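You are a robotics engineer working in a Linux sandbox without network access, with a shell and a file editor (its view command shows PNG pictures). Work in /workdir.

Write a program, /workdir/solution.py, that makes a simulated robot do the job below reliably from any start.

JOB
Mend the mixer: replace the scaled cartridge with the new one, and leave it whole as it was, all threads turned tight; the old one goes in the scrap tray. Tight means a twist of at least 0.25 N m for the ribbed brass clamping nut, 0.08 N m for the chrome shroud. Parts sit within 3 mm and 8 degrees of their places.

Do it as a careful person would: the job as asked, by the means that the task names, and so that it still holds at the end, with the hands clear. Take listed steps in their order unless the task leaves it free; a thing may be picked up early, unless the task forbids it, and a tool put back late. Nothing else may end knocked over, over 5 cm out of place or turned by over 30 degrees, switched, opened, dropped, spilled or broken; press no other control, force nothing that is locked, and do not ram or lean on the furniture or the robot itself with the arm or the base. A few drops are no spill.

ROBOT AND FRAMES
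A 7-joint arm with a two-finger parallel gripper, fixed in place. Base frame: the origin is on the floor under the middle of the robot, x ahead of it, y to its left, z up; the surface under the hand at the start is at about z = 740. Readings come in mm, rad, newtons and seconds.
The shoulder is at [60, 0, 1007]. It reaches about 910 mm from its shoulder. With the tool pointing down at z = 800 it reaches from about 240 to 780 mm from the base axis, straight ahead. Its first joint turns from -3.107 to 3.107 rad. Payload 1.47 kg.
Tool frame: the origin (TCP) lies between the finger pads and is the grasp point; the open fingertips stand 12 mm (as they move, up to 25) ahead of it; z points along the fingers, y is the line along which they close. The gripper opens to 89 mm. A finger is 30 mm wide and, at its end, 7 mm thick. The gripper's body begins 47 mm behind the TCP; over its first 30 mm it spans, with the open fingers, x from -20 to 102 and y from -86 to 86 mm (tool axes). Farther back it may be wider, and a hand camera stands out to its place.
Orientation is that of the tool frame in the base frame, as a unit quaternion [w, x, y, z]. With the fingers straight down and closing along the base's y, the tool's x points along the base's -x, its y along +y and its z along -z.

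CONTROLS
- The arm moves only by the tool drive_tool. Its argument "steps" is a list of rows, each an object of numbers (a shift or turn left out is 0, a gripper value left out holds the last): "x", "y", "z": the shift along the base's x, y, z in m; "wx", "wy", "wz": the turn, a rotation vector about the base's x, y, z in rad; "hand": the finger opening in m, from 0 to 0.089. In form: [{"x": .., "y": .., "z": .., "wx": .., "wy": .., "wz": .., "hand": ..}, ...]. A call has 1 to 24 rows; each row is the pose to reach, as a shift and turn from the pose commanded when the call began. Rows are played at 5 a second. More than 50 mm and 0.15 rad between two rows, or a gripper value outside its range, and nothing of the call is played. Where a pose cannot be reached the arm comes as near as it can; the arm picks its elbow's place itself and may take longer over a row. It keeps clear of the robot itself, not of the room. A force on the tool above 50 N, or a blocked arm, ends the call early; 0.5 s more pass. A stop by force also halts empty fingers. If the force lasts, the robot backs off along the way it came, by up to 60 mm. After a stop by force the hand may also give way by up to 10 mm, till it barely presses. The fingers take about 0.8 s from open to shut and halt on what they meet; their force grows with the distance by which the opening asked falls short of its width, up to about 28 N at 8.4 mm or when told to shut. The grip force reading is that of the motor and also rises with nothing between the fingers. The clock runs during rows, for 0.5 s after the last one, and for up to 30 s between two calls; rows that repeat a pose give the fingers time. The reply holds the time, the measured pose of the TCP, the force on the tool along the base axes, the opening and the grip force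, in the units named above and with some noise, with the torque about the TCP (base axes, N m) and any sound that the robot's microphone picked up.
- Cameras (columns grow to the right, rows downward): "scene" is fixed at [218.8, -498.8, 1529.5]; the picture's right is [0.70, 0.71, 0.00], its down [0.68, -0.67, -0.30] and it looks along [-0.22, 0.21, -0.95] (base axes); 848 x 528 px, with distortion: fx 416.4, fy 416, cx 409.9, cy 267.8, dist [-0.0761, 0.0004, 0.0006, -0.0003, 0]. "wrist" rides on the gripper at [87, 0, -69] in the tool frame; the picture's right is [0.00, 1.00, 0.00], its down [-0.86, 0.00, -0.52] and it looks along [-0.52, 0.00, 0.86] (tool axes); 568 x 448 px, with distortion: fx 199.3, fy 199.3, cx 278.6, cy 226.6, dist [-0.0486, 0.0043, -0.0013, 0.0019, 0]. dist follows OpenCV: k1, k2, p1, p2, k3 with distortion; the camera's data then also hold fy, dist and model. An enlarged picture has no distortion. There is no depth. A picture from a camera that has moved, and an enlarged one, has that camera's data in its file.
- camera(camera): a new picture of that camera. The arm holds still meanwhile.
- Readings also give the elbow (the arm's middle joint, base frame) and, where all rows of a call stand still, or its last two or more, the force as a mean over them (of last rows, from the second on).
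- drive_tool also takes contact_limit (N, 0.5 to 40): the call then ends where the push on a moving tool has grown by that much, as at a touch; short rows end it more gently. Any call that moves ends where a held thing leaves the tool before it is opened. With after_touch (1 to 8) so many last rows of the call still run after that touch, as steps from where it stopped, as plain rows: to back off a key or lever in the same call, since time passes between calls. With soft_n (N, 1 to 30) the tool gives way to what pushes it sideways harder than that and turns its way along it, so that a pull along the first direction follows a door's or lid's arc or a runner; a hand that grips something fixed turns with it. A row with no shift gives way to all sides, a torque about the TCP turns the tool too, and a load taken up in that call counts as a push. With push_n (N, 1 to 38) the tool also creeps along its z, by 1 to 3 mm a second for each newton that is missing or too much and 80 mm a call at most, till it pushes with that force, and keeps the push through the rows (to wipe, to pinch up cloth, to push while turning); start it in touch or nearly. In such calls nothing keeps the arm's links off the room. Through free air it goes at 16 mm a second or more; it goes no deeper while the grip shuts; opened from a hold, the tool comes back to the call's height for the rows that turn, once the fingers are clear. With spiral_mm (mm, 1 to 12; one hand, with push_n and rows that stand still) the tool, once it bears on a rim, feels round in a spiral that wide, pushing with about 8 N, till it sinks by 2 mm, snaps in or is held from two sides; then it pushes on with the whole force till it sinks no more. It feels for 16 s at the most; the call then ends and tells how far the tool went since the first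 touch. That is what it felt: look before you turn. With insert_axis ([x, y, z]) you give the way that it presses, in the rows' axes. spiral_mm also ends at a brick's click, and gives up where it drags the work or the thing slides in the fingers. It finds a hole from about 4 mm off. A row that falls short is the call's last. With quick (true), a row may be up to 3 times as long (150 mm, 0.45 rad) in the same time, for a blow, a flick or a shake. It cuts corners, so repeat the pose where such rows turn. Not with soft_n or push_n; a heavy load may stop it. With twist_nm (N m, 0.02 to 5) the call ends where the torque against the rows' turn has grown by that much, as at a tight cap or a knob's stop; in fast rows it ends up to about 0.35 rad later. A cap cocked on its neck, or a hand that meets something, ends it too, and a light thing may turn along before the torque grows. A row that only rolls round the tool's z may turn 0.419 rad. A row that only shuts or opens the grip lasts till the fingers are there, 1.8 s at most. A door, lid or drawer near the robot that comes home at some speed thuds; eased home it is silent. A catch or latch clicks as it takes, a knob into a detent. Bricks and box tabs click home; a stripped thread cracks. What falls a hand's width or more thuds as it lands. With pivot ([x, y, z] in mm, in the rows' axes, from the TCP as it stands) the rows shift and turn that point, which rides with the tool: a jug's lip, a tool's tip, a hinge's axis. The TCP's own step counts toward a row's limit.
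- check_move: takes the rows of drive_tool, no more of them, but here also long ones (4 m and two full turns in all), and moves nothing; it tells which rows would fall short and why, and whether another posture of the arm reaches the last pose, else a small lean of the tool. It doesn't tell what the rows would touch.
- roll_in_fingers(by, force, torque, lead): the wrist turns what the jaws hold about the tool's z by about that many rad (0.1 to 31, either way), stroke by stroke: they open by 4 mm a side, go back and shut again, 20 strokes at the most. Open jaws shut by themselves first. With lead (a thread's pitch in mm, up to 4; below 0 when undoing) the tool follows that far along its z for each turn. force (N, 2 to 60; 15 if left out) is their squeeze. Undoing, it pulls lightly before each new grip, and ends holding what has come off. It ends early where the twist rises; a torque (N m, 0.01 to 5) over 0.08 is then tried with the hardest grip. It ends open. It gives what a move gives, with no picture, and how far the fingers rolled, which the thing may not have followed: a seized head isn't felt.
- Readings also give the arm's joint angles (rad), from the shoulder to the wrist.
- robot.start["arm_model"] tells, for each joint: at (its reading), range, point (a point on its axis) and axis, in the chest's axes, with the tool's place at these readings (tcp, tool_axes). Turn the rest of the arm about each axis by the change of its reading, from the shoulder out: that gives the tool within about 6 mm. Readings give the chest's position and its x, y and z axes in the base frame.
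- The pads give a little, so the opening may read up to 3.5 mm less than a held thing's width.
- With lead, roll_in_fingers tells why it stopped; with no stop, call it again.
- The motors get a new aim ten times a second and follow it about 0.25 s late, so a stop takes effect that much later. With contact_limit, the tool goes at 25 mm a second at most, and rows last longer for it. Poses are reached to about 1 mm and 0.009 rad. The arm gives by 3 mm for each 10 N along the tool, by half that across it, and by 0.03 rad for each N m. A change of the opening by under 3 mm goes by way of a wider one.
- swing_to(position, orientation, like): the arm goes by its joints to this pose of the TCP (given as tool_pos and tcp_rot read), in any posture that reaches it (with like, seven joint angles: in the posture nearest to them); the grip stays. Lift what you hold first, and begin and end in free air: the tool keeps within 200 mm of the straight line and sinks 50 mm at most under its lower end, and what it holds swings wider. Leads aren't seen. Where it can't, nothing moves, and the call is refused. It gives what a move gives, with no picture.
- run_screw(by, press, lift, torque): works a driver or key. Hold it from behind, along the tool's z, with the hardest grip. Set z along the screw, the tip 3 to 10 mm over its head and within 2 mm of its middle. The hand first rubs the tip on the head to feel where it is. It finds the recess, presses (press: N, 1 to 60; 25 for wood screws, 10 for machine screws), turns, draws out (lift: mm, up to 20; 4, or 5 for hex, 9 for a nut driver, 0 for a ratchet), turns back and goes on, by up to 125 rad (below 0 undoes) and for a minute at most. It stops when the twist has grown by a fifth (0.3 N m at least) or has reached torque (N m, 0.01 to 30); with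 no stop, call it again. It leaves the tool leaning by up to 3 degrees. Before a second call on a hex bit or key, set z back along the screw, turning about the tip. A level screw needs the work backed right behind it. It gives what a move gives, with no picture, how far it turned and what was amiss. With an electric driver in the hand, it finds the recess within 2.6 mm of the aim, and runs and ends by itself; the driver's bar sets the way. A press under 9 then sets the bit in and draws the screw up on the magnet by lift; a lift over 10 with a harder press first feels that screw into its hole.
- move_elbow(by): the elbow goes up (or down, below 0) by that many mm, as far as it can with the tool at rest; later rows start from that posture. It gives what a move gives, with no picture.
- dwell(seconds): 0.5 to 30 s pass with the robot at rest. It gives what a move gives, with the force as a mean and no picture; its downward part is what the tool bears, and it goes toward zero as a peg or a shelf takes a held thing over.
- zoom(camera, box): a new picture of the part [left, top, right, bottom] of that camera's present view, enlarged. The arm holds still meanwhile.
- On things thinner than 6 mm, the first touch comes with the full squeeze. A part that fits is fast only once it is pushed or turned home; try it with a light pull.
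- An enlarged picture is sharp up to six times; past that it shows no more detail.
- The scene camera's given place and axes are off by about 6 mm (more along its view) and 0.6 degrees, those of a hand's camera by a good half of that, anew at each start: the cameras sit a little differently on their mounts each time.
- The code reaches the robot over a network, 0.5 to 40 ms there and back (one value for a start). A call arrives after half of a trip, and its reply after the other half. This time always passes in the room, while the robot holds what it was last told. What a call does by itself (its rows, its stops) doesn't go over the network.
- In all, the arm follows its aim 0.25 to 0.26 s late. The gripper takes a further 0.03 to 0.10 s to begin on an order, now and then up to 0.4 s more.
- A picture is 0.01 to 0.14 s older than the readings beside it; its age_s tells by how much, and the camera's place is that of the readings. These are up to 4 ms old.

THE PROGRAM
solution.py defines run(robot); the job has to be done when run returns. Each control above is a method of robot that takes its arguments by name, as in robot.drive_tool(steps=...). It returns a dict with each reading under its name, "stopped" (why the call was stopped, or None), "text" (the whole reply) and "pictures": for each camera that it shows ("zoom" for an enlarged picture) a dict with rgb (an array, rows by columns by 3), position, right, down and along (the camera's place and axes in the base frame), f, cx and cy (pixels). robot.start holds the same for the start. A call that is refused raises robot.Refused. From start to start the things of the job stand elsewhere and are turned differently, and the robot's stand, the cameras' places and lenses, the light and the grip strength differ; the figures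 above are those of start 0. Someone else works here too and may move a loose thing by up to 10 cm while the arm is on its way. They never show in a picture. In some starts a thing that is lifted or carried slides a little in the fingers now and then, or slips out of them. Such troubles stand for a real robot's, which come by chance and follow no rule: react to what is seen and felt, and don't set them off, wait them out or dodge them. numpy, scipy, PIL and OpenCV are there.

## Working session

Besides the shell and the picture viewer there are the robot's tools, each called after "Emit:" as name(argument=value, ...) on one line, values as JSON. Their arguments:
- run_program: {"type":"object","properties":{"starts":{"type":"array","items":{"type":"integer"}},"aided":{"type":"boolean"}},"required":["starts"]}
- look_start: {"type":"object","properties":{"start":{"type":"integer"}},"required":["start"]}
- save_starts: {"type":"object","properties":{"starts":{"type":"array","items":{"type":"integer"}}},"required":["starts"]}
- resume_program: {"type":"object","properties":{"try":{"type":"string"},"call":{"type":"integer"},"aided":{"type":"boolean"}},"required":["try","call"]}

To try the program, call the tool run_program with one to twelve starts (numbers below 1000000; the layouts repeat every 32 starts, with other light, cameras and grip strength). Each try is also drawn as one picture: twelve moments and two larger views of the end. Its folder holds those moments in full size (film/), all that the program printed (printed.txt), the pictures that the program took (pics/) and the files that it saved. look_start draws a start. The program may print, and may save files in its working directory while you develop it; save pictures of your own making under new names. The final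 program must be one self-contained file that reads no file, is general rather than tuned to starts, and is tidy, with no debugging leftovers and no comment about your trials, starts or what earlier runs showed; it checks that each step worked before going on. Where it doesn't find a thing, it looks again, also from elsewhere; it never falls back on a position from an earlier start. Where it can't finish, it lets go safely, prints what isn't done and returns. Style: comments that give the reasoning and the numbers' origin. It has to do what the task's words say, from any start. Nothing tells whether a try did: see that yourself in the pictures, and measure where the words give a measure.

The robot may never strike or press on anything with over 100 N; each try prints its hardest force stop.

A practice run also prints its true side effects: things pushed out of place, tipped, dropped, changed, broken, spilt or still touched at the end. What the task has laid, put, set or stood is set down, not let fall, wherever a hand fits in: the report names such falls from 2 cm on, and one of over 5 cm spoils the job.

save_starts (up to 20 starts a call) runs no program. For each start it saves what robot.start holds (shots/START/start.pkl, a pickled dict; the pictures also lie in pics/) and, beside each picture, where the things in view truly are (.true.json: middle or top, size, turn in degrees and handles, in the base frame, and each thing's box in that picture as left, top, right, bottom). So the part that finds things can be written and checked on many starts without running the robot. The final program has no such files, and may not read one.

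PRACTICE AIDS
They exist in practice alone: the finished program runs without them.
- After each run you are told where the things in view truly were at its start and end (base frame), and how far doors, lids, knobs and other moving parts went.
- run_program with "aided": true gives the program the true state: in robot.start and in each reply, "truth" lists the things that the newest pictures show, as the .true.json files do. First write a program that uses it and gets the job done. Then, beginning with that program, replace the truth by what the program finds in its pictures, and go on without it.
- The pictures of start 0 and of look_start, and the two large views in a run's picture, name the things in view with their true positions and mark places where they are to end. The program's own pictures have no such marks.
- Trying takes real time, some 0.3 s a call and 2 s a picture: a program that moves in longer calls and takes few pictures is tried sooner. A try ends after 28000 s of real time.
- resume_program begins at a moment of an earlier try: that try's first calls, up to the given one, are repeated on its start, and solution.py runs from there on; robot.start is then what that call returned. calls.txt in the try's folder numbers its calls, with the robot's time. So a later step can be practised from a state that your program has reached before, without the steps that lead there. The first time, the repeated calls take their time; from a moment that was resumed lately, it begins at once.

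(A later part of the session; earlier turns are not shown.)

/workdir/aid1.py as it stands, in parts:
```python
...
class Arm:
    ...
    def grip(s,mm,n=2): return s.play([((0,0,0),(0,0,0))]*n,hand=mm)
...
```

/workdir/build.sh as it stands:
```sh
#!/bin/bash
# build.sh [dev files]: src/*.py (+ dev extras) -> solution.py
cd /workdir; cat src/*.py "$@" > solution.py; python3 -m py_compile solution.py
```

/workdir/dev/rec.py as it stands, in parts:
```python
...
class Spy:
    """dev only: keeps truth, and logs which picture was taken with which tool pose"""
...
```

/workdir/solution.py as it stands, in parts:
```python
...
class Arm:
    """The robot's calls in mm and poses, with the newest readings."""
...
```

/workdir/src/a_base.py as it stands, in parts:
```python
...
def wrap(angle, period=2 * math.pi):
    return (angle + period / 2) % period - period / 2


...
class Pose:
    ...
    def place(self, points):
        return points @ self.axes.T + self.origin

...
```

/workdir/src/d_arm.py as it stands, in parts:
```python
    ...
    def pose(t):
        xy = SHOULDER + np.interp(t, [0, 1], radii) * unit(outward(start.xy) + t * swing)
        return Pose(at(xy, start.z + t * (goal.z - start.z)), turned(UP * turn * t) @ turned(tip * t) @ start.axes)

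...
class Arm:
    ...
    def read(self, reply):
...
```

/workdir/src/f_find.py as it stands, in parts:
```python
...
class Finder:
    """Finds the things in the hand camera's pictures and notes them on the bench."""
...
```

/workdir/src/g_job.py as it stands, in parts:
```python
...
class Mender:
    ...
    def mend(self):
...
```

```bash
cd /workdir && cat src/g_job.py
```

```text
# ---------------------------------------------------------------- the job

PITCH = 1.5
# A stroke rolls the last joint from -STROKE to STROKE or back, short of its ends at 3.05.
STROKE = 2.6
# Tipped any farther, the wrist would come within 30 mm of the table.
STEEPEST = math.radians(63)
# The foot of a part on its way onto or off the mixer waits this high, clear of the stem.
HOVER = STEM_TOP + 20
# The finger's half width: a tipped finger reaches lower by its corner.
FINGER = 15.0


class Mender:
    def __init__(self, robot):
        self.arm, self.bench = Arm(robot), Bench()
        self.pilot = Pilot(self.arm, self.bench)
        self.finder = Finder(self.pilot)

    # -------- taking and setting down

    def grips(self, part):
        """(cost, tool pose, width) for each way to take the part as it rests. One that does not
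        stand is taken with the camera side low, so that tipping the hand turns it by a quarter."""
        pose, shape = part.pose, part.shape
        axis = pose.axes[:, 2]
        headings = outward(pose.xy) + np.arange(-11, 12) * math.pi / 12
        width = part.width
        if part.lying:
            headings = bearing(axis) + np.array([0, math.pi])
            width = 35 if shape is CARTRIDGE else width
        elif shape is LEVER:
            # Standing, it is held across the handle; turned over, along it, which lets it tip onto its edge.
            headings = pose.yaw + np.array([0, math.pi]) + (0 if part.upright else math.pi / 2)
        for heading in headings:
            for pitch in np.radians(np.arange(0 if part.upright else -25, 41, 5)):
                ahead = hand_at(pose.xy, 0, heading, pitch).axes[:, 2]
                corner = FINGER * abs(math.sin(pitch))
                if part.upright:
                    tips = pose.place(UP * (part.bite + corner))
                    cost = pitch
                elif part.lying:
                    tips = pose.place(UP * part.waist) + 7 * ahead
                    cost = pitch + (0 if axis[:2] @ unit(heading) > 0 else 3)
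                else:
                    tips = pose.place(UP * (shape.height - 8 - corner))
                    cost = pitch
                tool = hand_at(tips[:2], tips[2], heading, pitch).moved(-tips_ahead(width) * ahead)
                if reachable(tool):
                    yield cost, tool, width

    def pick(self, part, for_seat=False):
        """Takes the part, in a way that leaves the hand room and, if so wished, lets it go on to its seat."""
        arm, bench = self.arm, self.bench
        on_mixer = bench.on_mixer(part)
        obstacles = bench.obstacles(but=part)
        if on_mixer:
            obstacles = obstacles[np.linalg.norm(obstacles[:, :2] - bench.mixer.xy, axis=1) > 45]
        choices = []
        for cost, tool, width in self.grips(part):
            spread = min(width + 16, 89)
            cost += max(0, 12 - hand_gap(tool, spread, obstacles)) + 0.02 * abs(roll_of(tool) - arm.roll)
            if for_seat:
                cost += 0 if reachable(bench.seat(part) @ part.pose.inverse() @ tool) else 1
            choices.append((cost, tool, width, spread))
        if not choices:
            raise Lost(f"the {part.name} is out of reach")
        _, tool, width, spread = min(choices, key=lambda choice: choice[0])
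        top = max(part.pose.place(part.shape.cloud)[:, 2].max(), STEM_TOP if on_mixer else 0)
        above = self.backed_off(tool, max(top + 8, FREE), spread)
        self.pilot.go(above, spread)
        arm.settle(above)
        if arm.feel(tool.origin - arm.tool.origin, 5):
            raise Trouble(f"the fingers met something on their way to the {part.name}")
        arm.settle(tool)
        self.close(width, part)
        bench.held, bench.grip, bench.held_width = part, arm.tool.inverse() @ part.pose, width

    def backed_off(self, tool, level, opening):
        """The pose above `tool` at which hand and load are at `level`; a far one is drawn in along the fingers."""
        above = self.pilot.raised(tool, level, opening)
        if stretch(above) > 0:
            above = tool.moved(tool.axes[:, 2] * (above.z - tool.z) / tool.axes[2, 2])
        return within_reach(above)

    def close(self, width, part):
        self.arm.rest(3, 0)
        self.check_width(width, part)

    def check_width(self, width, part):
        """Pads and ribs make the reading differ by about 1 mm; anything else in the fingers differs more."""
        if abs(self.arm.opening - width) > 2.5:
            raise Trouble(f"the fingers do not hold the {part.name}")

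    def rise(self, level):
        """Straight up till hand and load are at `level`, without tearing at anything."""
        above = self.backed_off(self.arm.tool, level, self.arm.opening)
        if self.arm.feel(above.origin - self.arm.tool.origin, 15):
            raise Trouble("something holds the hand down")

    def lift(self):
        self.rise(HOVER if self.bench.on_mixer(self.bench.held) else FREE)
        self.check_width(self.bench.held_width, self.bench.held)

    def release(self):
        """Opens, notes where the part was left, and takes the hand up and away from it."""
        arm, bench = self.arm, self.bench
        part = bench.held
        part.pose, bench.held = arm.tool @ bench.grip, None
        arm.rest(3, min(arm.opening + 14, 89))
        if arm.tool.tilt > 0.8:
            arm.shift(-35 * arm.tool.axes[:, 2], step=8)
        top = part.pose.place(part.shape.cloud)[:, 2].max()
        arm.move(self.backed_off(arm.tool, max(top + 10, HOVER if bench.on_mixer(part) else FREE), arm.opening), step=25)

    def landing(self, xy, floor, heading, pitch):
        """The tool pose that has the held part's middle over xy and brings it, or a finger, down on `floor`."""
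        bench = self.bench
        tool = hand_at(xy, 0, heading, pitch)
        middle = (tool @ bench.grip).place(bench.held.shape.middle)
        return tool.moved(at(xy - middle[:2], floor - bench.lowest(tool, self.arm.opening)))

    def set_down(self, tool):
        """Lowers the held part till it is felt to stand, and lets go."""
        arm = self.arm
        self.pilot.go(self.backed_off(tool, FREE, arm.opening))
        self.check_width(self.bench.held_width, self.bench.held)
        # A part that has slid in the fingers touches up to 12 mm early; anything higher is an obstacle.
        if arm.feel(tool.lifted(12).origin - arm.tool.origin, 4):
            self.blocked.append(tool.xy)
            raise Trouble("something is in the way on the table")
        if not arm.feel(-22 * UP, 2.5, step=2):
            raise Trouble(f"the {self.bench.held.name} did not touch down")
        self.release()

    def lean_of_load(self):
        """By how much the hand must tip to have the held part stand upright."""
        axis = self.bench.grip.axes[:, 2]
        return wrap(math.atan2(axis[0], -axis[2]) - 2) + 2

    def park(self):
        """Sets the held part down on free table near the mixer, as nearly upright as the hand can tip.
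        What lacks up to 15 degrees falls into place; one that is upside down gets there in two goes."""
        bench = self.bench
        pitch = self.lean_of_load()
        while pitch > STEEPEST + 0.26:
            pitch -= math.pi / 2
        pitch = min(pitch, STEEPEST)
        obstacles = bench.obstacles()
        tree = cKDTree(obstacles[obstacles[:, 2] < FREE, :2])
        # The table ends 340 or more from the mixer on the robot's side; parts stay 70 clear of that.
        side = math.copysign(1, bench.mixer.local(at(SHOULDER, 0))[1])
        spots = bench.mixer.place((grid([420, 160, 0], 20) + [0, 110, 0]) * [1, side, 1])[:, :2]
        choices = []
        for xy in spots:
            if not (450 if pitch > 0.2 else 350) < length(xy - SHOULDER) < 600:
                continue
            if tree.query(xy)[0] < 45 or any(length(xy - other) < 80 for other in self.blocked):
                continue
            for turn in ([0] if abs(pitch) > 0.2 else [-math.pi / 2, math.pi / 2]):
                tool = self.landing(xy, TABLE, outward(xy) + turn, pitch)
                # 55 round it lets the fingers back in from any side; 130 keeps the hand off the mixer.
                gap = tree.query((tool @ bench.grip).place(bench.held.shape.cloud)[:, :2])[0].min()
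                lack = max(0, 55 - gap) + 2 * max(0, 20 - hand_gap(tool, self.arm.opening + 14, obstacles))
                cost = 20 * lack + abs(length(xy - bench.mixer.xy) - 150) + 5 * abs(roll_of(tool) - self.arm.roll)
                if reachable(tool):
                    choices.append((cost, tool))
        if not choices:
            raise Trouble("there is no free place on the table")
        self.set_down(min(choices, key=lambda choice: choice[0])[1])

    # -------- threads

    def turn(self, angle, step=0.4, **options):
        """Rolls about the mixer's axis, above 0 undoing, and follows the thread's pitch."""
        count = math.ceil(abs(angle) / step)
        angles = [angle * min(k / count, 1) for k in range(1, count + 1 + Arm.LINGER)]
        self.arm.play([(UP * PITCH * a / (2 * math.pi), UP * a) for a in angles], **options)

    def regrip(self, part, roll):
        """Opens, rolls the last joint to `roll` and grips again, square on the axis."""
        arm, bench = self.arm, self.bench
        bench.held = None
        arm.rest(1, part.width + 12)
        if abs(arm.roll - roll) > 0.05:
            count = math.ceil(abs(arm.roll - roll) / 0.4)
            arm.play([(STILL, UP * (arm.roll - roll) * min(k / count, 1)) for k in range(1, count + 1 + Arm.LINGER)])
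        arm.settle(hand_at(bench.mixer.xy, part.seat + part.bite + tips_ahead(part.width), arm.tool.yaw))
        self.close(part.width, part)
        part.pose = bench.seat(part)
        bench.held, bench.grip = part, arm.tool.inverse() @ part.pose

    def unscrew(self, part):
        """The shroud has 1.5 turns of thread and the nut 3, and a stroke makes 0.8."""
        arm = self.arm
        part.tightened = False
        for _ in range(8):
            self.regrip(part, STROKE)
            # 1.2 mm of stretch is a pull of 3 N, which lifts the part off the end of its thread.
            arm.shift(UP * 1.2)
            self.turn(2 * STROKE - 0.2)
            for pull in (1.5, 2.0):
                arm.shift(UP * pull)
                if arm.force[2] < -3.5:
                    break
            else:
                return
        raise Trouble(f"the {part.name} does not come off its thread")

    def screw_down(self, part):
        arm = self.arm
        for _ in range(9):
            self.regrip(part, -STROKE)
            arm.shift(-UP)
            # In rows of 0.15 the turn ends 10 degrees after the twist has risen, which both threads bear.
            for _ in range(2):
                self.turn(0.1 - STROKE, step=0.15, twist_nm=0.1)
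                if arm.stopped:
                    break
            if arm.stopped and self.tighten(part):
                part.tightened = True
                return
        raise Trouble(f"the {part.name} does not get tight")

    def tighten(self, part):
        """Turns by 2 degrees at a time till the twist is there. Single readings scatter, so two count together.
        Where a weak grip slips first, three quarters of the aim are still well over what the job asks."""
        self.regrip(part, 0.0)
        twists = [0.0]
        for _ in range(22):
            self.turn(-0.035)
            twists.append(self.arm.twist)
            if np.mean(twists[-2:]) > part.twist:
                return True
        return np.convolve(twists, [0.5, 0.5]).max() > 0.75 * part.twist

    # -------- onto and off the mixer

    def draw_off(self, part):
        self.pick(part)
        if part.twist:
            self.unscrew(part)
        self.lift()

    def insert(self):
        """Lowers the held part into its place, or onto the top of its thread."""
        arm, bench = self.arm, self.bench
        part = bench.held
        seat = bench.seat(part)
        if part.key is None:
            # A round part keeps the turn it had, unless the last joint cannot give it.
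            seat = seat if reachable(seat @ bench.grip.inverse()) else seat @ Pose.upright([0, 0], 0, math.pi)

        def holding(z, shift=STILL, turn=0.0):
            return Pose.upright(seat.xy + shift[:2], z, seat.yaw + turn) @ bench.grip.inverse()

        def short():
            return (arm.tool @ bench.grip).z - part.seat

        self.pilot.go(holding(HOVER))
        self.check_width(bench.held_width, part)
        self.finder.look_in_hand()
        arm.settle(holding(HOVER))
        arm.feel(holding(part.entry).origin - arm.tool.origin, 3)
        # The fits have under 1 mm of play. A part that is caught stays 10 mm short or more,
        # one on its thread 5 at most; a caught one is tried a little to each side and turned.
        offsets = [(STILL, 0.0)] + [(at(radius * unit(arm.tool.yaw + k * 2.4), 0), turn * (-1) ** k * (k // 2 + 1))
                                    for radius, turn in [(0.9, 0.03), (1.7, 0.0)] for k in range(6)]
        for shift, turn in offsets:
            arm.settle(holding(part.seat + short() + 2, shift, turn * (part.key is not None)))
            if not arm.feel(-8 * UP, 3, step=1):
                arm.feel(-(short() + 4) * UP, 3, step=2.5)
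            if short() < 7.5:
                break
        else:
            raise Trouble(f"the {part.name} does not go on")
        if part.key is not None:
            arm.rest(3, push_n=15)
        part.pose = arm.tool @ bench.grip

    def in_place(self, part):
        """Within 2 mm and 6 degrees, where the job allows 3 and 8; and tight if it has a thread."""
        off = self.bench.seat(part).inverse() @ part.pose
        turn = 0.0 if part.key is None else abs(off.yaw)
        return length(off.origin) < 2 and max(off.tilt, turn) < 0.105 and (part.tightened or not part.twist)

    # -------- the steps; each call does what is due as things stand, and tells whether the step is done

    def take_off(self, part, fresh):
        if not fresh:
            self.finder.find(part)
        if self.bench.on_mixer(part):
            self.draw_off(part)
            self.finder.look_in_hand()
            self.park()
        return True

    def scrap(self, part, fresh):
        bench = self.bench
        if not fresh:
            self.finder.find(part)
            if bench.in_tray(part):
                return True
        self.draw_off(part)
        self.finder.find_tray()
        self.finder.look_in_hand()
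        obstacles = bench.obstacles()
        level = wrap(self.lean_of_load(), math.pi / 2)
        # It need not stand, so the hand may tip as far as a distant tray needs it.
        tools = [(pitch, self.landing(bench.tray.xy, TRAY_FLOOR, outward(bench.tray.xy) + turn, level + pitch))
                 for turn in np.arange(-5, 6) * math.pi / 6 for pitch in np.radians(np.arange(0, 46, 5))]
        choices = [(pitch + max(0, 12 - hand_gap(tool, self.arm.opening + 14, obstacles))
                    + 0.02 * abs(roll_of(tool) - self.arm.roll), tool) for pitch, tool in tools if reachable(tool)]
        if not choices:
            raise Lost("the scrap tray is out of reach")
        self.set_down(min(choices, key=lambda choice: choice[0])[1])
        return False

    def put_on(self, part, fresh):
        bench = self.bench
        self.finder.find(part)
        if self.in_place(part):
            return True
        if not bench.on_mixer(part):
            self.pick(part, for_seat=True)
            self.lift()
        elif part.twist and not part.tightened and part.pose.z < part.seat + 7.5:
            self.pick(part)
            self.screw_down(part)
            self.release()
            return False
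        else:
            self.draw_off(part)
        at_seat = bench.seat(part) @ bench.grip.inverse()
        if abs(self.lean_of_load()) > 0.15 or not (part.key is None or reachable(at_seat)):
            self.finder.look_in_hand()
            self.park()
            return False
        self.insert()
        if part.twist:
            self.screw_down(part)
        self.release()
        return False

    def free_hand(self):
        """After a trouble: sets down what is still held, and takes the hand up."""
        arm, bench = self.arm, self.bench
        part = bench.held
        if part:
            part.pose = arm.tool @ bench.grip
            # What has fallen needs a moment to come to rest, and the fingers to shut on nothing.
            arm.rest(8)
            if abs(arm.opening - bench.held_width) < 2.5:
                try:
                    self.lift()
                    self.park()
                except Trouble:
                    if abs(arm.opening - bench.held_width) < 2.5:
                        arm.feel(UP * (TABLE - 5 - bench.lowest(arm.tool, arm.opening)), 3)
                    part.pose = arm.tool @ bench.grip
        bench.held = None
        arm.rest(2, min(arm.opening + 14, 89))
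        self.rise(HOVER if length(arm.tool.xy - bench.mixer.xy) < 60 else FREE)

    def see_through(self, step, part):
        """Standing a fallen part up takes up to three goes, so ten leave room for several troubles."""
        for attempt in range(10):
            try:
                if step(part, attempt == 0):
                    return
            except Trouble as trouble:
                print(f"{part.name}: {trouble}")
                self.free_hand()
                if isinstance(trouble, Lost):
                    raise
        raise Trouble("it did not work in ten goes")

    def mend(self):
        bench = self.bench
        self.blocked = []
        steps = [(f"take off the {part.name}", self.take_off, part) for part in bench.cover]
        steps.append((f"put the {bench.old.name} in the scrap tray", self.scrap, bench.old))
        steps += [(f"fit the {part.name}", self.put_on, part) for part in [bench.new] + bench.cover[::-1]]
        try:
            self.finder.survey()
            while steps:
                self.see_through(*steps[0][1:])
                steps.pop(0)
            self.pilot.go(self.pilot.lookout(bench.mixer.xy - 150 * unit(outward(bench.mixer.xy)), 1000, self.arm.tool.yaw), 89)
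            print("The mixer is mended.")
        except Trouble as trouble:
            print(f"Stopped: {trouble}. Not done: {'; '.join(step[0] for step in steps)}.")


def run(robot):
    Mender(robot).mend()
```

```bash
cd /workdir && cat dev/rec.py dv.py keep.sh mont.py t14.py; ls; ls data runs | head -80; cat shots/4/*.true.json 2>/dev/null | head -50; ls shots/4 shots/4/pics
```

```text
import json as _json
np.set_printoptions(precision=1,suppress=True,linewidth=160)
class Spy:
    """dev only: keeps truth, and logs which picture was taken with which tool pose"""
    def __init__(s,r):
        s.r=r; s.Refused=r.Refused; s.start=r.start; s.truth={}; s.fresh=set(); s.n=0; s.last=r.start; s.tag=''; s.note(r.start,'start')
    def note(s,o,name):
        if 'tool_pos' in o: s.last=o
        if 'truth' in o:
            s.truth.update({t['name']:t for t in o['truth']}); s.fresh={t['name'] for t in o['truth']}
        if o.get('pictures'):
            with open('meta.jsonl','a') as f: f.write(_json.dumps(dict(n=s.n,call=name,tag=s.tag,pos=list(map(float,s.last['tool_pos'])),rot=list(map(float,s.last['tcp_rot'])),op=s.last['opening'],truth=o.get('truth')),default=lambda a:np.asarray(a).tolist())+'\n')
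    def __getattr__(s,name):
        def call(**kw):
            o=getattr(s.r,name)(**kw); s.n+=1; s.note(o,name); return o
        return call
import json, glob, cv2, numpy as np, math, os, sys
np.set_printoptions(precision=2,suppress=True,linewidth=170)
for _f in sorted(glob.glob('/workdir/src/*.py')): exec(compile(open(_f).read(),_f,'exec'))
from mont import mont
def load(f):
    p=json.load(open(f[:-4]+'.json')); p={k:(np.array(v,float) if isinstance(v,list) else v) for k,v in p.items()}
    p['rgb']=cv2.imread(f)[...,::-1].copy(); p['file']=f; return p
def pics(run,kind='*'): return [load(f) for f in sorted(glob.glob(f'runs/{run}/pics/*_{kind}.png'))]
def views(run,mount=np.zeros(6),sel=None):
    """wrist/zoom views of a run made with Spy; .meta has truth"""
    root='data' if os.path.exists(f'data/{run}') else 'runs'
    meta=[json.loads(l) for l in open(f'{root}/{run}/meta.jsonl')]
    fs=[f for f in sorted(glob.glob(f'{root}/{run}/pics/*.png')) if not f.endswith('000_scene.png')]
    assert len(fs)==len(meta),(len(fs),len(meta))
    out=[];truth={}
    for i,(f,m) in enumerate(zip(fs,meta)):
        truth={**truth,**{t['name']:t for t in m['truth'] or []}}
        if i==0: w,x,y,z=m['rot']; eye=Pose(m['pos'],Rotation.from_quat([x,y,z,w]).as_matrix()).inverse()@camera_frame(load(f))
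        if sel and not sel(i,f,m): continue
        w,x,y,z=m['rot']; tool=Pose(m['pos'],Rotation.from_quat([x,y,z,w]).as_matrix())
        p=load(f); c=camera_frame(p); v=View(p,c,mount) if 'scene' in f else View(p,Pose(tool.origin+c.axes@eye.axes.T@eye.origin,c.axes),mount,tool,m['op']); v.meta=m; v.file=f; v.truth=truth; v.zoomed='zoom' in f; out.append(v)
    return out
def bgr(v): return cv2.imread(v.file)
SURVEYS=sorted(os.path.basename(d) for d in glob.glob('data/016_*'))
def true_mixer(v):
    t=v.truth['chrome shroud']; return np.array([*t['centre'][:2],math.radians(t['yaw']+180)])

def draw(im,v,shape,pose,col=(0,255,0),others=(),k=1):
    p,_=shape.edges(v,pose,others)
    for u in v.project(pose.place(p)): cv2.circle(im,(int((u[0]+.5)*k*16-8),int((u[1]+.5)*k*16-8)),10,col,-1,cv2.LINE_AA,4)
    return im
def calib(V,P):
    S=[]
    for v in V:
        for k,r in enumerate(rivet_places(P)):
            px=find_rivet(v,r,12)
            if px is not None: S.append((v,k,px))
    return fit_plate(S,P)
#!/bin/bash
# keep.sh RUN...: hard-link a run's pictures and meta into data/
for r in "$@"; do r=$(basename $r); mkdir -p data/$r; cp -r runs/$r/pics runs/$r/meta.jsonl runs/$r/printed.txt data/$r/ 2>/dev/null; done
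import sys, cv2, numpy as np
def mont(files,out,cols=2,w=None,label=True):
    ims=[cv2.imread(f) if isinstance(f,str) else f for f in files]
    H,W=ims[0].shape[:2]
    if w: H=int(H*w/W); W=w
    o=[]
    for f,i in zip(files,ims):
        s=min(W/i.shape[1],H/i.shape[0]); j=cv2.resize(i,(int(i.shape[1]*s),int(i.shape[0]*s)),interpolation=cv2.INTER_AREA if s<1 else cv2.INTER_CUBIC)
        c=np.zeros((H,W,3),np.uint8); c[:j.shape[0],:j.shape[1]]=j
        if label and isinstance(f,str): cv2.putText(c,f.split('/')[-1][:-4] if label is True else f,(4,16),0,0.5,(0,255,255),1)
        o.append(c)
    while len(o)%cols: o.append(np.zeros((H,W,3),np.uint8))
    cv2.imwrite(out,np.vstack([np.hstack(o[i:i+cols]) for i in range(0,len(o),cols)]))
if __name__=='__main__':
    mont(sys.argv[4:],sys.argv[1],int(sys.argv[2]),int(sys.argv[3]) or None)
from dv import *
import time
class A: pass
for run in SURVEYS:
    V=[v for v in views(run) if not v.zoomed][1:]; P=true_mixer(V[0]); T=V[-1].truth
    p,mount,off=calib([v for v in views(run) if v.zoomed],P)
    for v in V: v.remount(mount)
    b=Bench(); f=Finder(Pilot(A(),b)); b.mixer=Pose.upright(P[:2],740,P[2]); t0=time.time()
    sc=[float(support(BODY,V,q,reach=1)[0]+support(LEVER,V,q.lifted(135),reach=1)[0]) for q in (b.mixer,b.mixer@Pose.upright([0,0],0,math.pi))]
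    f.note_board(V); ok=f.note_tray(V,P[:2],450); c=f.candidates(b.new,V,P[:2],True); c2=f.candidates(b.shroud,V,P[:2])
    t=T.get('leaflet'); s=''
    if t and b.board: B=Pose.upright(t['centre'][:2],740,math.radians(t['yaw'])); s=f'board {B.local(b.board.origin)[:2]} {math.degrees(wrap(b.board.yaw-B.yaw)):.0f}'
    print(run,np.round(sc,2),s or b.board,'tray',b.tray.xy-T['scrap']['top'][:2] if ok else None,'cart',[q-T['new cartridge']['centre'][:2] for q in c],'any',[np.round(q-T['new cartridge']['centre'][:2]) for q in c2],f'{time.time()-t0:.1f}s')
__pycache__
aid1.py
aidlib.py
build.sh
data
dev
devlib.py
dv.py
exp.py
keep.sh
lay.py
lay2.py
lg.sh
mont.py
o8.txt
pics
pl.py
reach.py
runs
shots
show.sh
solution.py
src
start0
survey.py
t1.py
t10.py
t11.py
t12.py
t13.py
t14.py
t2.py
t3.py
t4.py
t5.py
t6.py
t7.py
t8.py
t9.py
v
data:
016_start10
016_start18
016_start19
016_start2
016_start23
016_start24
016_start26
016_start3
016_start4
016_start5
017_start12
017_start3
cal17.pkl

runs:
002_start1
004_start16
004_start18
004_start2
005_start2
006_start2
007_start2
008_start2
009_start2
010_start12
010_start2
010_start3
011_start3
012_start3
013_start0
013_start26
013_start5
014_start0
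014_start1
014_start10
014_start11
014_start2
014_start3
014_start4
014_start5
014_start6
014_start7
014_start8
014_start9
015_start13
015_start15
015_start18
015_start19
015_start20
015_start22
015_start23
015_start24
015_start25
015_start26
015_start28
015_start31
016_start10
016_start18
016_start19
016_start2
016_start23
016_start24
016_start26
016_start3
016_start4
016_start5
017_start12
017_start3
018_start12
018_start3
019_start16
019_start3
020_start3
shots/4:
pics
start.pkl

shots/4/pics:
000_scene.json
000_scene.png
000_scene.true.json
000_wrist.json
000_wrist.png
000_wrist.true.json
```

```bash
cd /workdir && cat > dev/log.py <<'EOF'
import time as _time, traceback as _tb
NAMES={'lever':'chrome mixer lever','shroud':'chrome shroud','clamping nut':'ribbed brass clamping nut','stop ring':'red stop ring','slip washer':'white slip washer','scaled cartridge':'scaled cartridge','new cartridge':'new cartridge'}
SPY=None; DEPTH=[0]; M=[None]
def say(*a): print(f"{SPY.last['clock']:6.1f} #{SPY.n:<4d}"+'  '*DEPTH[0],*a,flush=True)
def terr(part,pose):
    t=SPY.truth.get(NAMES[part.name])
    s=f"{pose.origin} yaw {math.degrees(pose.yaw):.1f} tilt {math.degrees(math.acos(np.clip(pose.axes[2,2],-1,1))):.1f}"
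    if not t: return s
    mid={'lever':[28.6,0,14.5],'scaled cartridge':[1.5,0,35.5],'new cartridge':[1.5,0,35.5]}.get(part.name,part.shape.middle)
    e=pose.place(np.array(mid,float))-t['centre']
    s+=f" | err {e} ttilt {t.get('tilt')}"
    if part.key is not None: s+=f" dyaw {math.degrees(wrap(pose.yaw-math.radians(t['yaw']+(180 if part.name=='lever' else -90)))):.1f}"
    return s+('' if NAMES[part.name] in SPY.fresh else ' (stale)')
def trace(cls,name,after=None,quiet=False):
    f=getattr(cls,name)
    def g(self,*a,**k):
        d=' '.join(x.name if isinstance(x,Part) else str(x) for x in a if isinstance(x,(Part,bool)))
        if not quiet: say(name,d)
        DEPTH[0]+=1; t0=_time.process_time(); old=SPY.tag; SPY.tag=name+' '+d
        try: r=f(self,*a,**k)
        finally: DEPTH[0]-=1; SPY.tag=old
        if after: say('=',name,after(self,r,*a),f'cpu {_time.process_time()-t0:.1f}')
        return r
    setattr(cls,name,g)
def _surv(s,r):
    b=s.bench; t=SPY.truth.get('chrome shroud'); o=f"mixer {b.mixer.xy} {math.degrees(b.mixer.yaw):.1f} mount {s.arm.mount[:3]} tray {b.tray.xy} new {b.new.pose.xy} board {b.board and b.board.xy}"
    if t: o+=f" err {b.mixer.xy-t['centre'][:2]} {math.degrees(wrap(b.mixer.yaw-math.radians(t['yaw']+180))):.1f}"
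    return o
def hook():
    for n in 'take_off scrap put_on free_hand park unscrew screw_down'.split(): trace(Mender,n)
    trace(Mender,'pick',lambda s,r,p,*a:f"op {s.arm.opening:.1f} tool {s.arm.tool.origin} tilt {math.degrees(s.arm.tool.tilt):.0f} roll {s.arm.roll:.2f}",True)
    trace(Mender,'set_down',lambda s,r,t:f"{t.origin} tilt {math.degrees(t.tilt):.0f}",True)
    trace(Mender,'insert',lambda s,r:terr(s.bench.held,s.bench.held.pose))
    trace(Mender,'regrip',lambda s,r,*a:f"op {s.arm.opening:.1f} F {s.arm.force}",True)
    trace(Mender,'tighten',lambda s,r,*a:r)
    trace(Mender,'in_place',lambda s,r,*a:r,True)
    trace(Finder,'survey',_surv); trace(Finder,'find')
    trace(Finder,'find_tray',lambda s,r:f"{s.bench.tray.xy} true {SPY.truth.get('scrap',{}).get('top')}",True)
    trace(Finder,'candidates',lambda s,r,*a:[np.round(x) for x in r],True)
    trace(Finder,'note',lambda s,r,p,sc,pose:f"{p.name} {sc:.2f} {terr(p,pose)}",True)
    trace(Finder,'look_in_hand',lambda s,r:f"{LAST[0]:.2f} grip {s.bench.grip.origin} {terr(s.bench.held,s.arm.tool@s.bench.grip)}",True)
    global plainer
    p0=plainer
    def plainer(a,b):
        r=p0(a,b); LAST[0]=r[0]
        if VERBOSE: say(f'plainer {a[0]:.2f} {b[0]:.2f} {b[1].origin-a[1].origin}')
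        return r
    f0=Arm.feel
    def feel(s,by,*a,**k):
        z=s.tool.origin.copy(); r=f0(s,by,*a,**k)
        if r or VERBOSE: say(f'feel {by} -> {r} went {s.tool.origin-z} F {s.force}')
        return r
    Arm.feel=feel
    t0=Mender.turn
    def turn(s,angle,*a,**k):
        r=s.arm.roll; t0(s,angle,*a,**k); say(f'turn {angle:.2f} went {r-s.arm.roll:.2f} Tz {s.arm.twist:.2f} F {s.arm.force} {s.arm.stopped[:40]}')
    Mender.turn=turn
LAST=[0]; VERBOSE=False
def run(robot):
    global SPY
    SPY=Spy(robot); hook(); M[0]=Mender(SPY)
    try: main(M[0])
    except Exception: _tb.print_exc(file=__import__('sys').stdout)
    say('end')
def main(m): m.mend()
EOF
python3 - <<'EOF'
import re
s=open('/workdir/src/g_job.py').read()
s=s.replace("        self.finder = Finder(self.pilot)\n","        self.finder = Finder(self.pilot)\n        # Places on the table where something unseen was felt.\n        self.blocked = []\n")
s=s.replace("        bench = self.bench\n        self.blocked = []\n","        bench = self.bench\n")
open('/workdir/src/g_job.py','w').write(s)
EOF
./build.sh dev/rec.py dev/log.py && echo ok; head -c 1500 data/016_start3/meta.jsonl
```

```text
ok
{"n": 0, "call": "start", "tag": "", "pos": [449.7, -68.3, 1090.2], "rot": [0.0, -0.001, 1.0, 0.0], "op": 88.9, "truth": [{"name": "new cartridge", "centre": [415.0, 219.0, 776.0], "size": [35.0, 38.0, 72.0], "yaw": 45.0, "tilt": 0, "foot_top_z": [740.0, 812.0]}, {"name": "chrome mixer lever", "centre": [565.0, 429.0, 891.0], "size": [101.0, 43.0, 31.0], "yaw": -90.0, "tilt": 3, "foot_top_z": [872.0, 909.0]}, {"name": "chrome shroud", "centre": [565.0, 400.0, 847.0], "size": [53.0, 53.0, 54.0], "yaw": -90.0, "tilt": 0, "foot_top_z": [820.0, 875.0]}, {"name": "scrap", "top": [622.0, 220.0, 744.0], "size": [124.0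, 94.0], "yaw": -77.0}]}
{"n": 4, "call": "camera", "tag": "", "pos": [510.7, 357.3, 1039.8], "rot": [0.0, 0.945, 0.327, -0.001], "op": 88.9, "truth": [{"name": "new cartridge", "centre": [415.0, 219.0, 776.0], "size": [35.0, 38.0, 72.0], "yaw": 45.0, "tilt": 0, "foot_top_z": [740.0, 812.0]}, {"name": "chrome mixer lever", "centre": [565.0, 429.0, 891.0], "size": [101.0, 43.0, 31.0], "yaw": -90.0, "tilt": 3, "foot_top_z": [872.0, 909.0]}, {"name": "chrome shroud", "centre": [565.0, 400.0, 847.0], "size": [53.0, 53.0, 54.0], "yaw": -90.0, "tilt": 0, "foot_top_z": [820.0, 875.0]}, {"name": "scrap", "top": [622.0, 220.0, 744.0], "size": [124.0, 94.0], "yaw": -77.0}, {"name": "scrap tray", "centre": [622.0, 220.0, 757.0], "size": [130.0, 100.0, 35.0], "yaw": -77.0, "tilt": 0, "foot_top_z": [740.0, 775.0]}]}
{"n": 5, "call": "zoom", "tag": "", "pos": [510.7, 357.3, 1039.8], 
```

Emit:
run_program(starts=[3], aided=true)

```text
start 3: the program ran to its end; ended at 1073 s after 602 calls; force stops 0; side effects: none; picture: runs/021_start3/film.png
truly, at the start (base frame, mm): new cartridge middle [415.0, 219.0, 776.0], turned 45.0 degrees; chrome mixer lever middle [565.0, 429.0, 891.0], turned -90.0 degrees; chrome shroud middle [565.0, 400.0, 847.0], turned -90.0 degrees; scrap top [622.0, 220.0, 744.0], turned -77.0 degrees
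truly, at the end (base frame, mm): chrome mixer lever middle [563.0, 429.0, 892.0], turned -85.0 degrees; chrome shroud middle [565.0, 400.0, 847.0], turned 14.0 degrees; scaled cartridge middle [623.0, 222.0, 780.0], turned -167.0 degrees; scrap top [622.0, 220.0, 744.0], turned -77.0 degrees; scrap tray middle [622.0, 220.0, 757.0], turned -77.0 degrees
7.2 #500    screw_down shroud
 916.9 #508      = regrip op 53.5 F [-0.1 -0.1  0.2] cpu 0.0
 922.3 #510      turn -2.50 went -2.37 Tz 0.03 F [3.  3.8 1.7] 
 926.6 #511      turn -2.50 went -2.33 Tz 0.00 F [-0.1  1.4  3.9] 
 934.0 #515      = regrip op 53.3 F [-0.1  0.1 -0.2] cpu 0.0
 939.5 #517      turn -2.50 went -2.37 Tz 0.01 F [ 0.3 -0.2  2.9] 
 942.8 #518      turn -2.50 went -1.69 Tz -0.13 F [0.3 1.3 0.3] stopped in row 14: the torque grew by th
 942.8 #518      tighten shroud
 951.7 #525        = regrip op 53.6 F [-0.3  1.6  1.1] cpu 0.0
 952.9 #526        turn -0.04 went -0.03 Tz 0.12 F [-0.6  2.2  2.2] 
 954.0 #527        turn -0.04 went -0.03 Tz 0.13 F [-2.3  0.2  3.5] 
 955.1 #528        turn -0.04 went -0.03 Tz 0.15 F [-0.5  1.4  3. ] 
 956.2 #529        turn -0.04 went -0.03 Tz 0.14 F [-3.3 -0.1  3.5] 
 957.4 #530        turn -0.04 went -0.03 Tz 0.40 F [-2.9 -0.6  3.3] 
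 957.4 #530      = tighten True cpu 0.0
 960.9 #532  put_on shroud False
 960.9 #532    find shroud
 967.9 #536      = note shroud 0.62 [564.9 400.3 820.5] yaw 90.0 tilt 0.0 | err [-0.1  0.3  0.6] ttilt 0 cpu 0.0
 967.9 #536    = in_place True cpu 0.0
 967.9 #536  put_on lever True
 967.9 #536    find lever
 978.0 #542      = note lever 0.67 [416.1 400.9 740. ] yaw 138.7 tilt 0.0 | err [ 0.6  0.7 -1.5] ttilt 0 dyaw 0.7 cpu 0.0
 978.0 #542    = in_place False cpu 0.0
1005.7 #554    = pick op 43.4 tool [416.1 399.9 766. ] tilt 0 roll -1.05 cpu 0.1
1010.2 #555    insert 
1015.5 #559      = look_in_hand 0.49 grip [ 0.6  0.  27.4] [564.3 400.4 909.1] yaw 89.5 tilt 0.4 | err [ 0.6 -0.9 -2.6] ttilt 1 dyaw -0.5 cpu 0.5
1031.6 #571      feel [ -0.   -0.  -17.9] -> True went [ 0.1 -0.2 -1.7] F [-0.4  0.4 -0.5]
1035.2 #574      feel [-0. -0. -8.] -> True went [ 0.4 -0.8 -1.2] F [-0.8 -1.7  0. ]
1041.5 #579      feel [-0. -0. -8.] -> True went [ 0.9  0.7 -4. ] F [ 2.7  1.3 -2.6]
1048.1 #585      feel [-0. -0. -8.] -> True went [-0.1 -0.1 -0.1] F [-1.2  0.5 -1.1]
1055.8 #591      feel [-0. -0. -8.] -> True went [ 0.3 -0.6 -2.4] F [ 0.6 -1.6 -0.2]
1060.8 #594      feel [-0. -0. -8.] -> True went [ 0.2  0.9 -8.3] F [ 0.5  2.5 -0.1]
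1062.0 #595    = insert [565.3 400.2 875.2] yaw 94.8 tilt 0.4 | err [ 0.8 -0.4 -2.2] ttilt 0 dyaw -0.2 cpu 0.6
1065.0 #597  put_on lever False
1065.0 #597    find lever
1070.6 #601      = note lever 0.59 [564.5 400.5 874.7] yaw 90.7 tilt 0.8 | err [ 1.1 -0.1 -2.4] ttilt 1 dyaw -4.3 cpu 0.0
1070.6 #601    = in_place True cpu 0.0
The mixer is mended.
1073.4 #602  end
```

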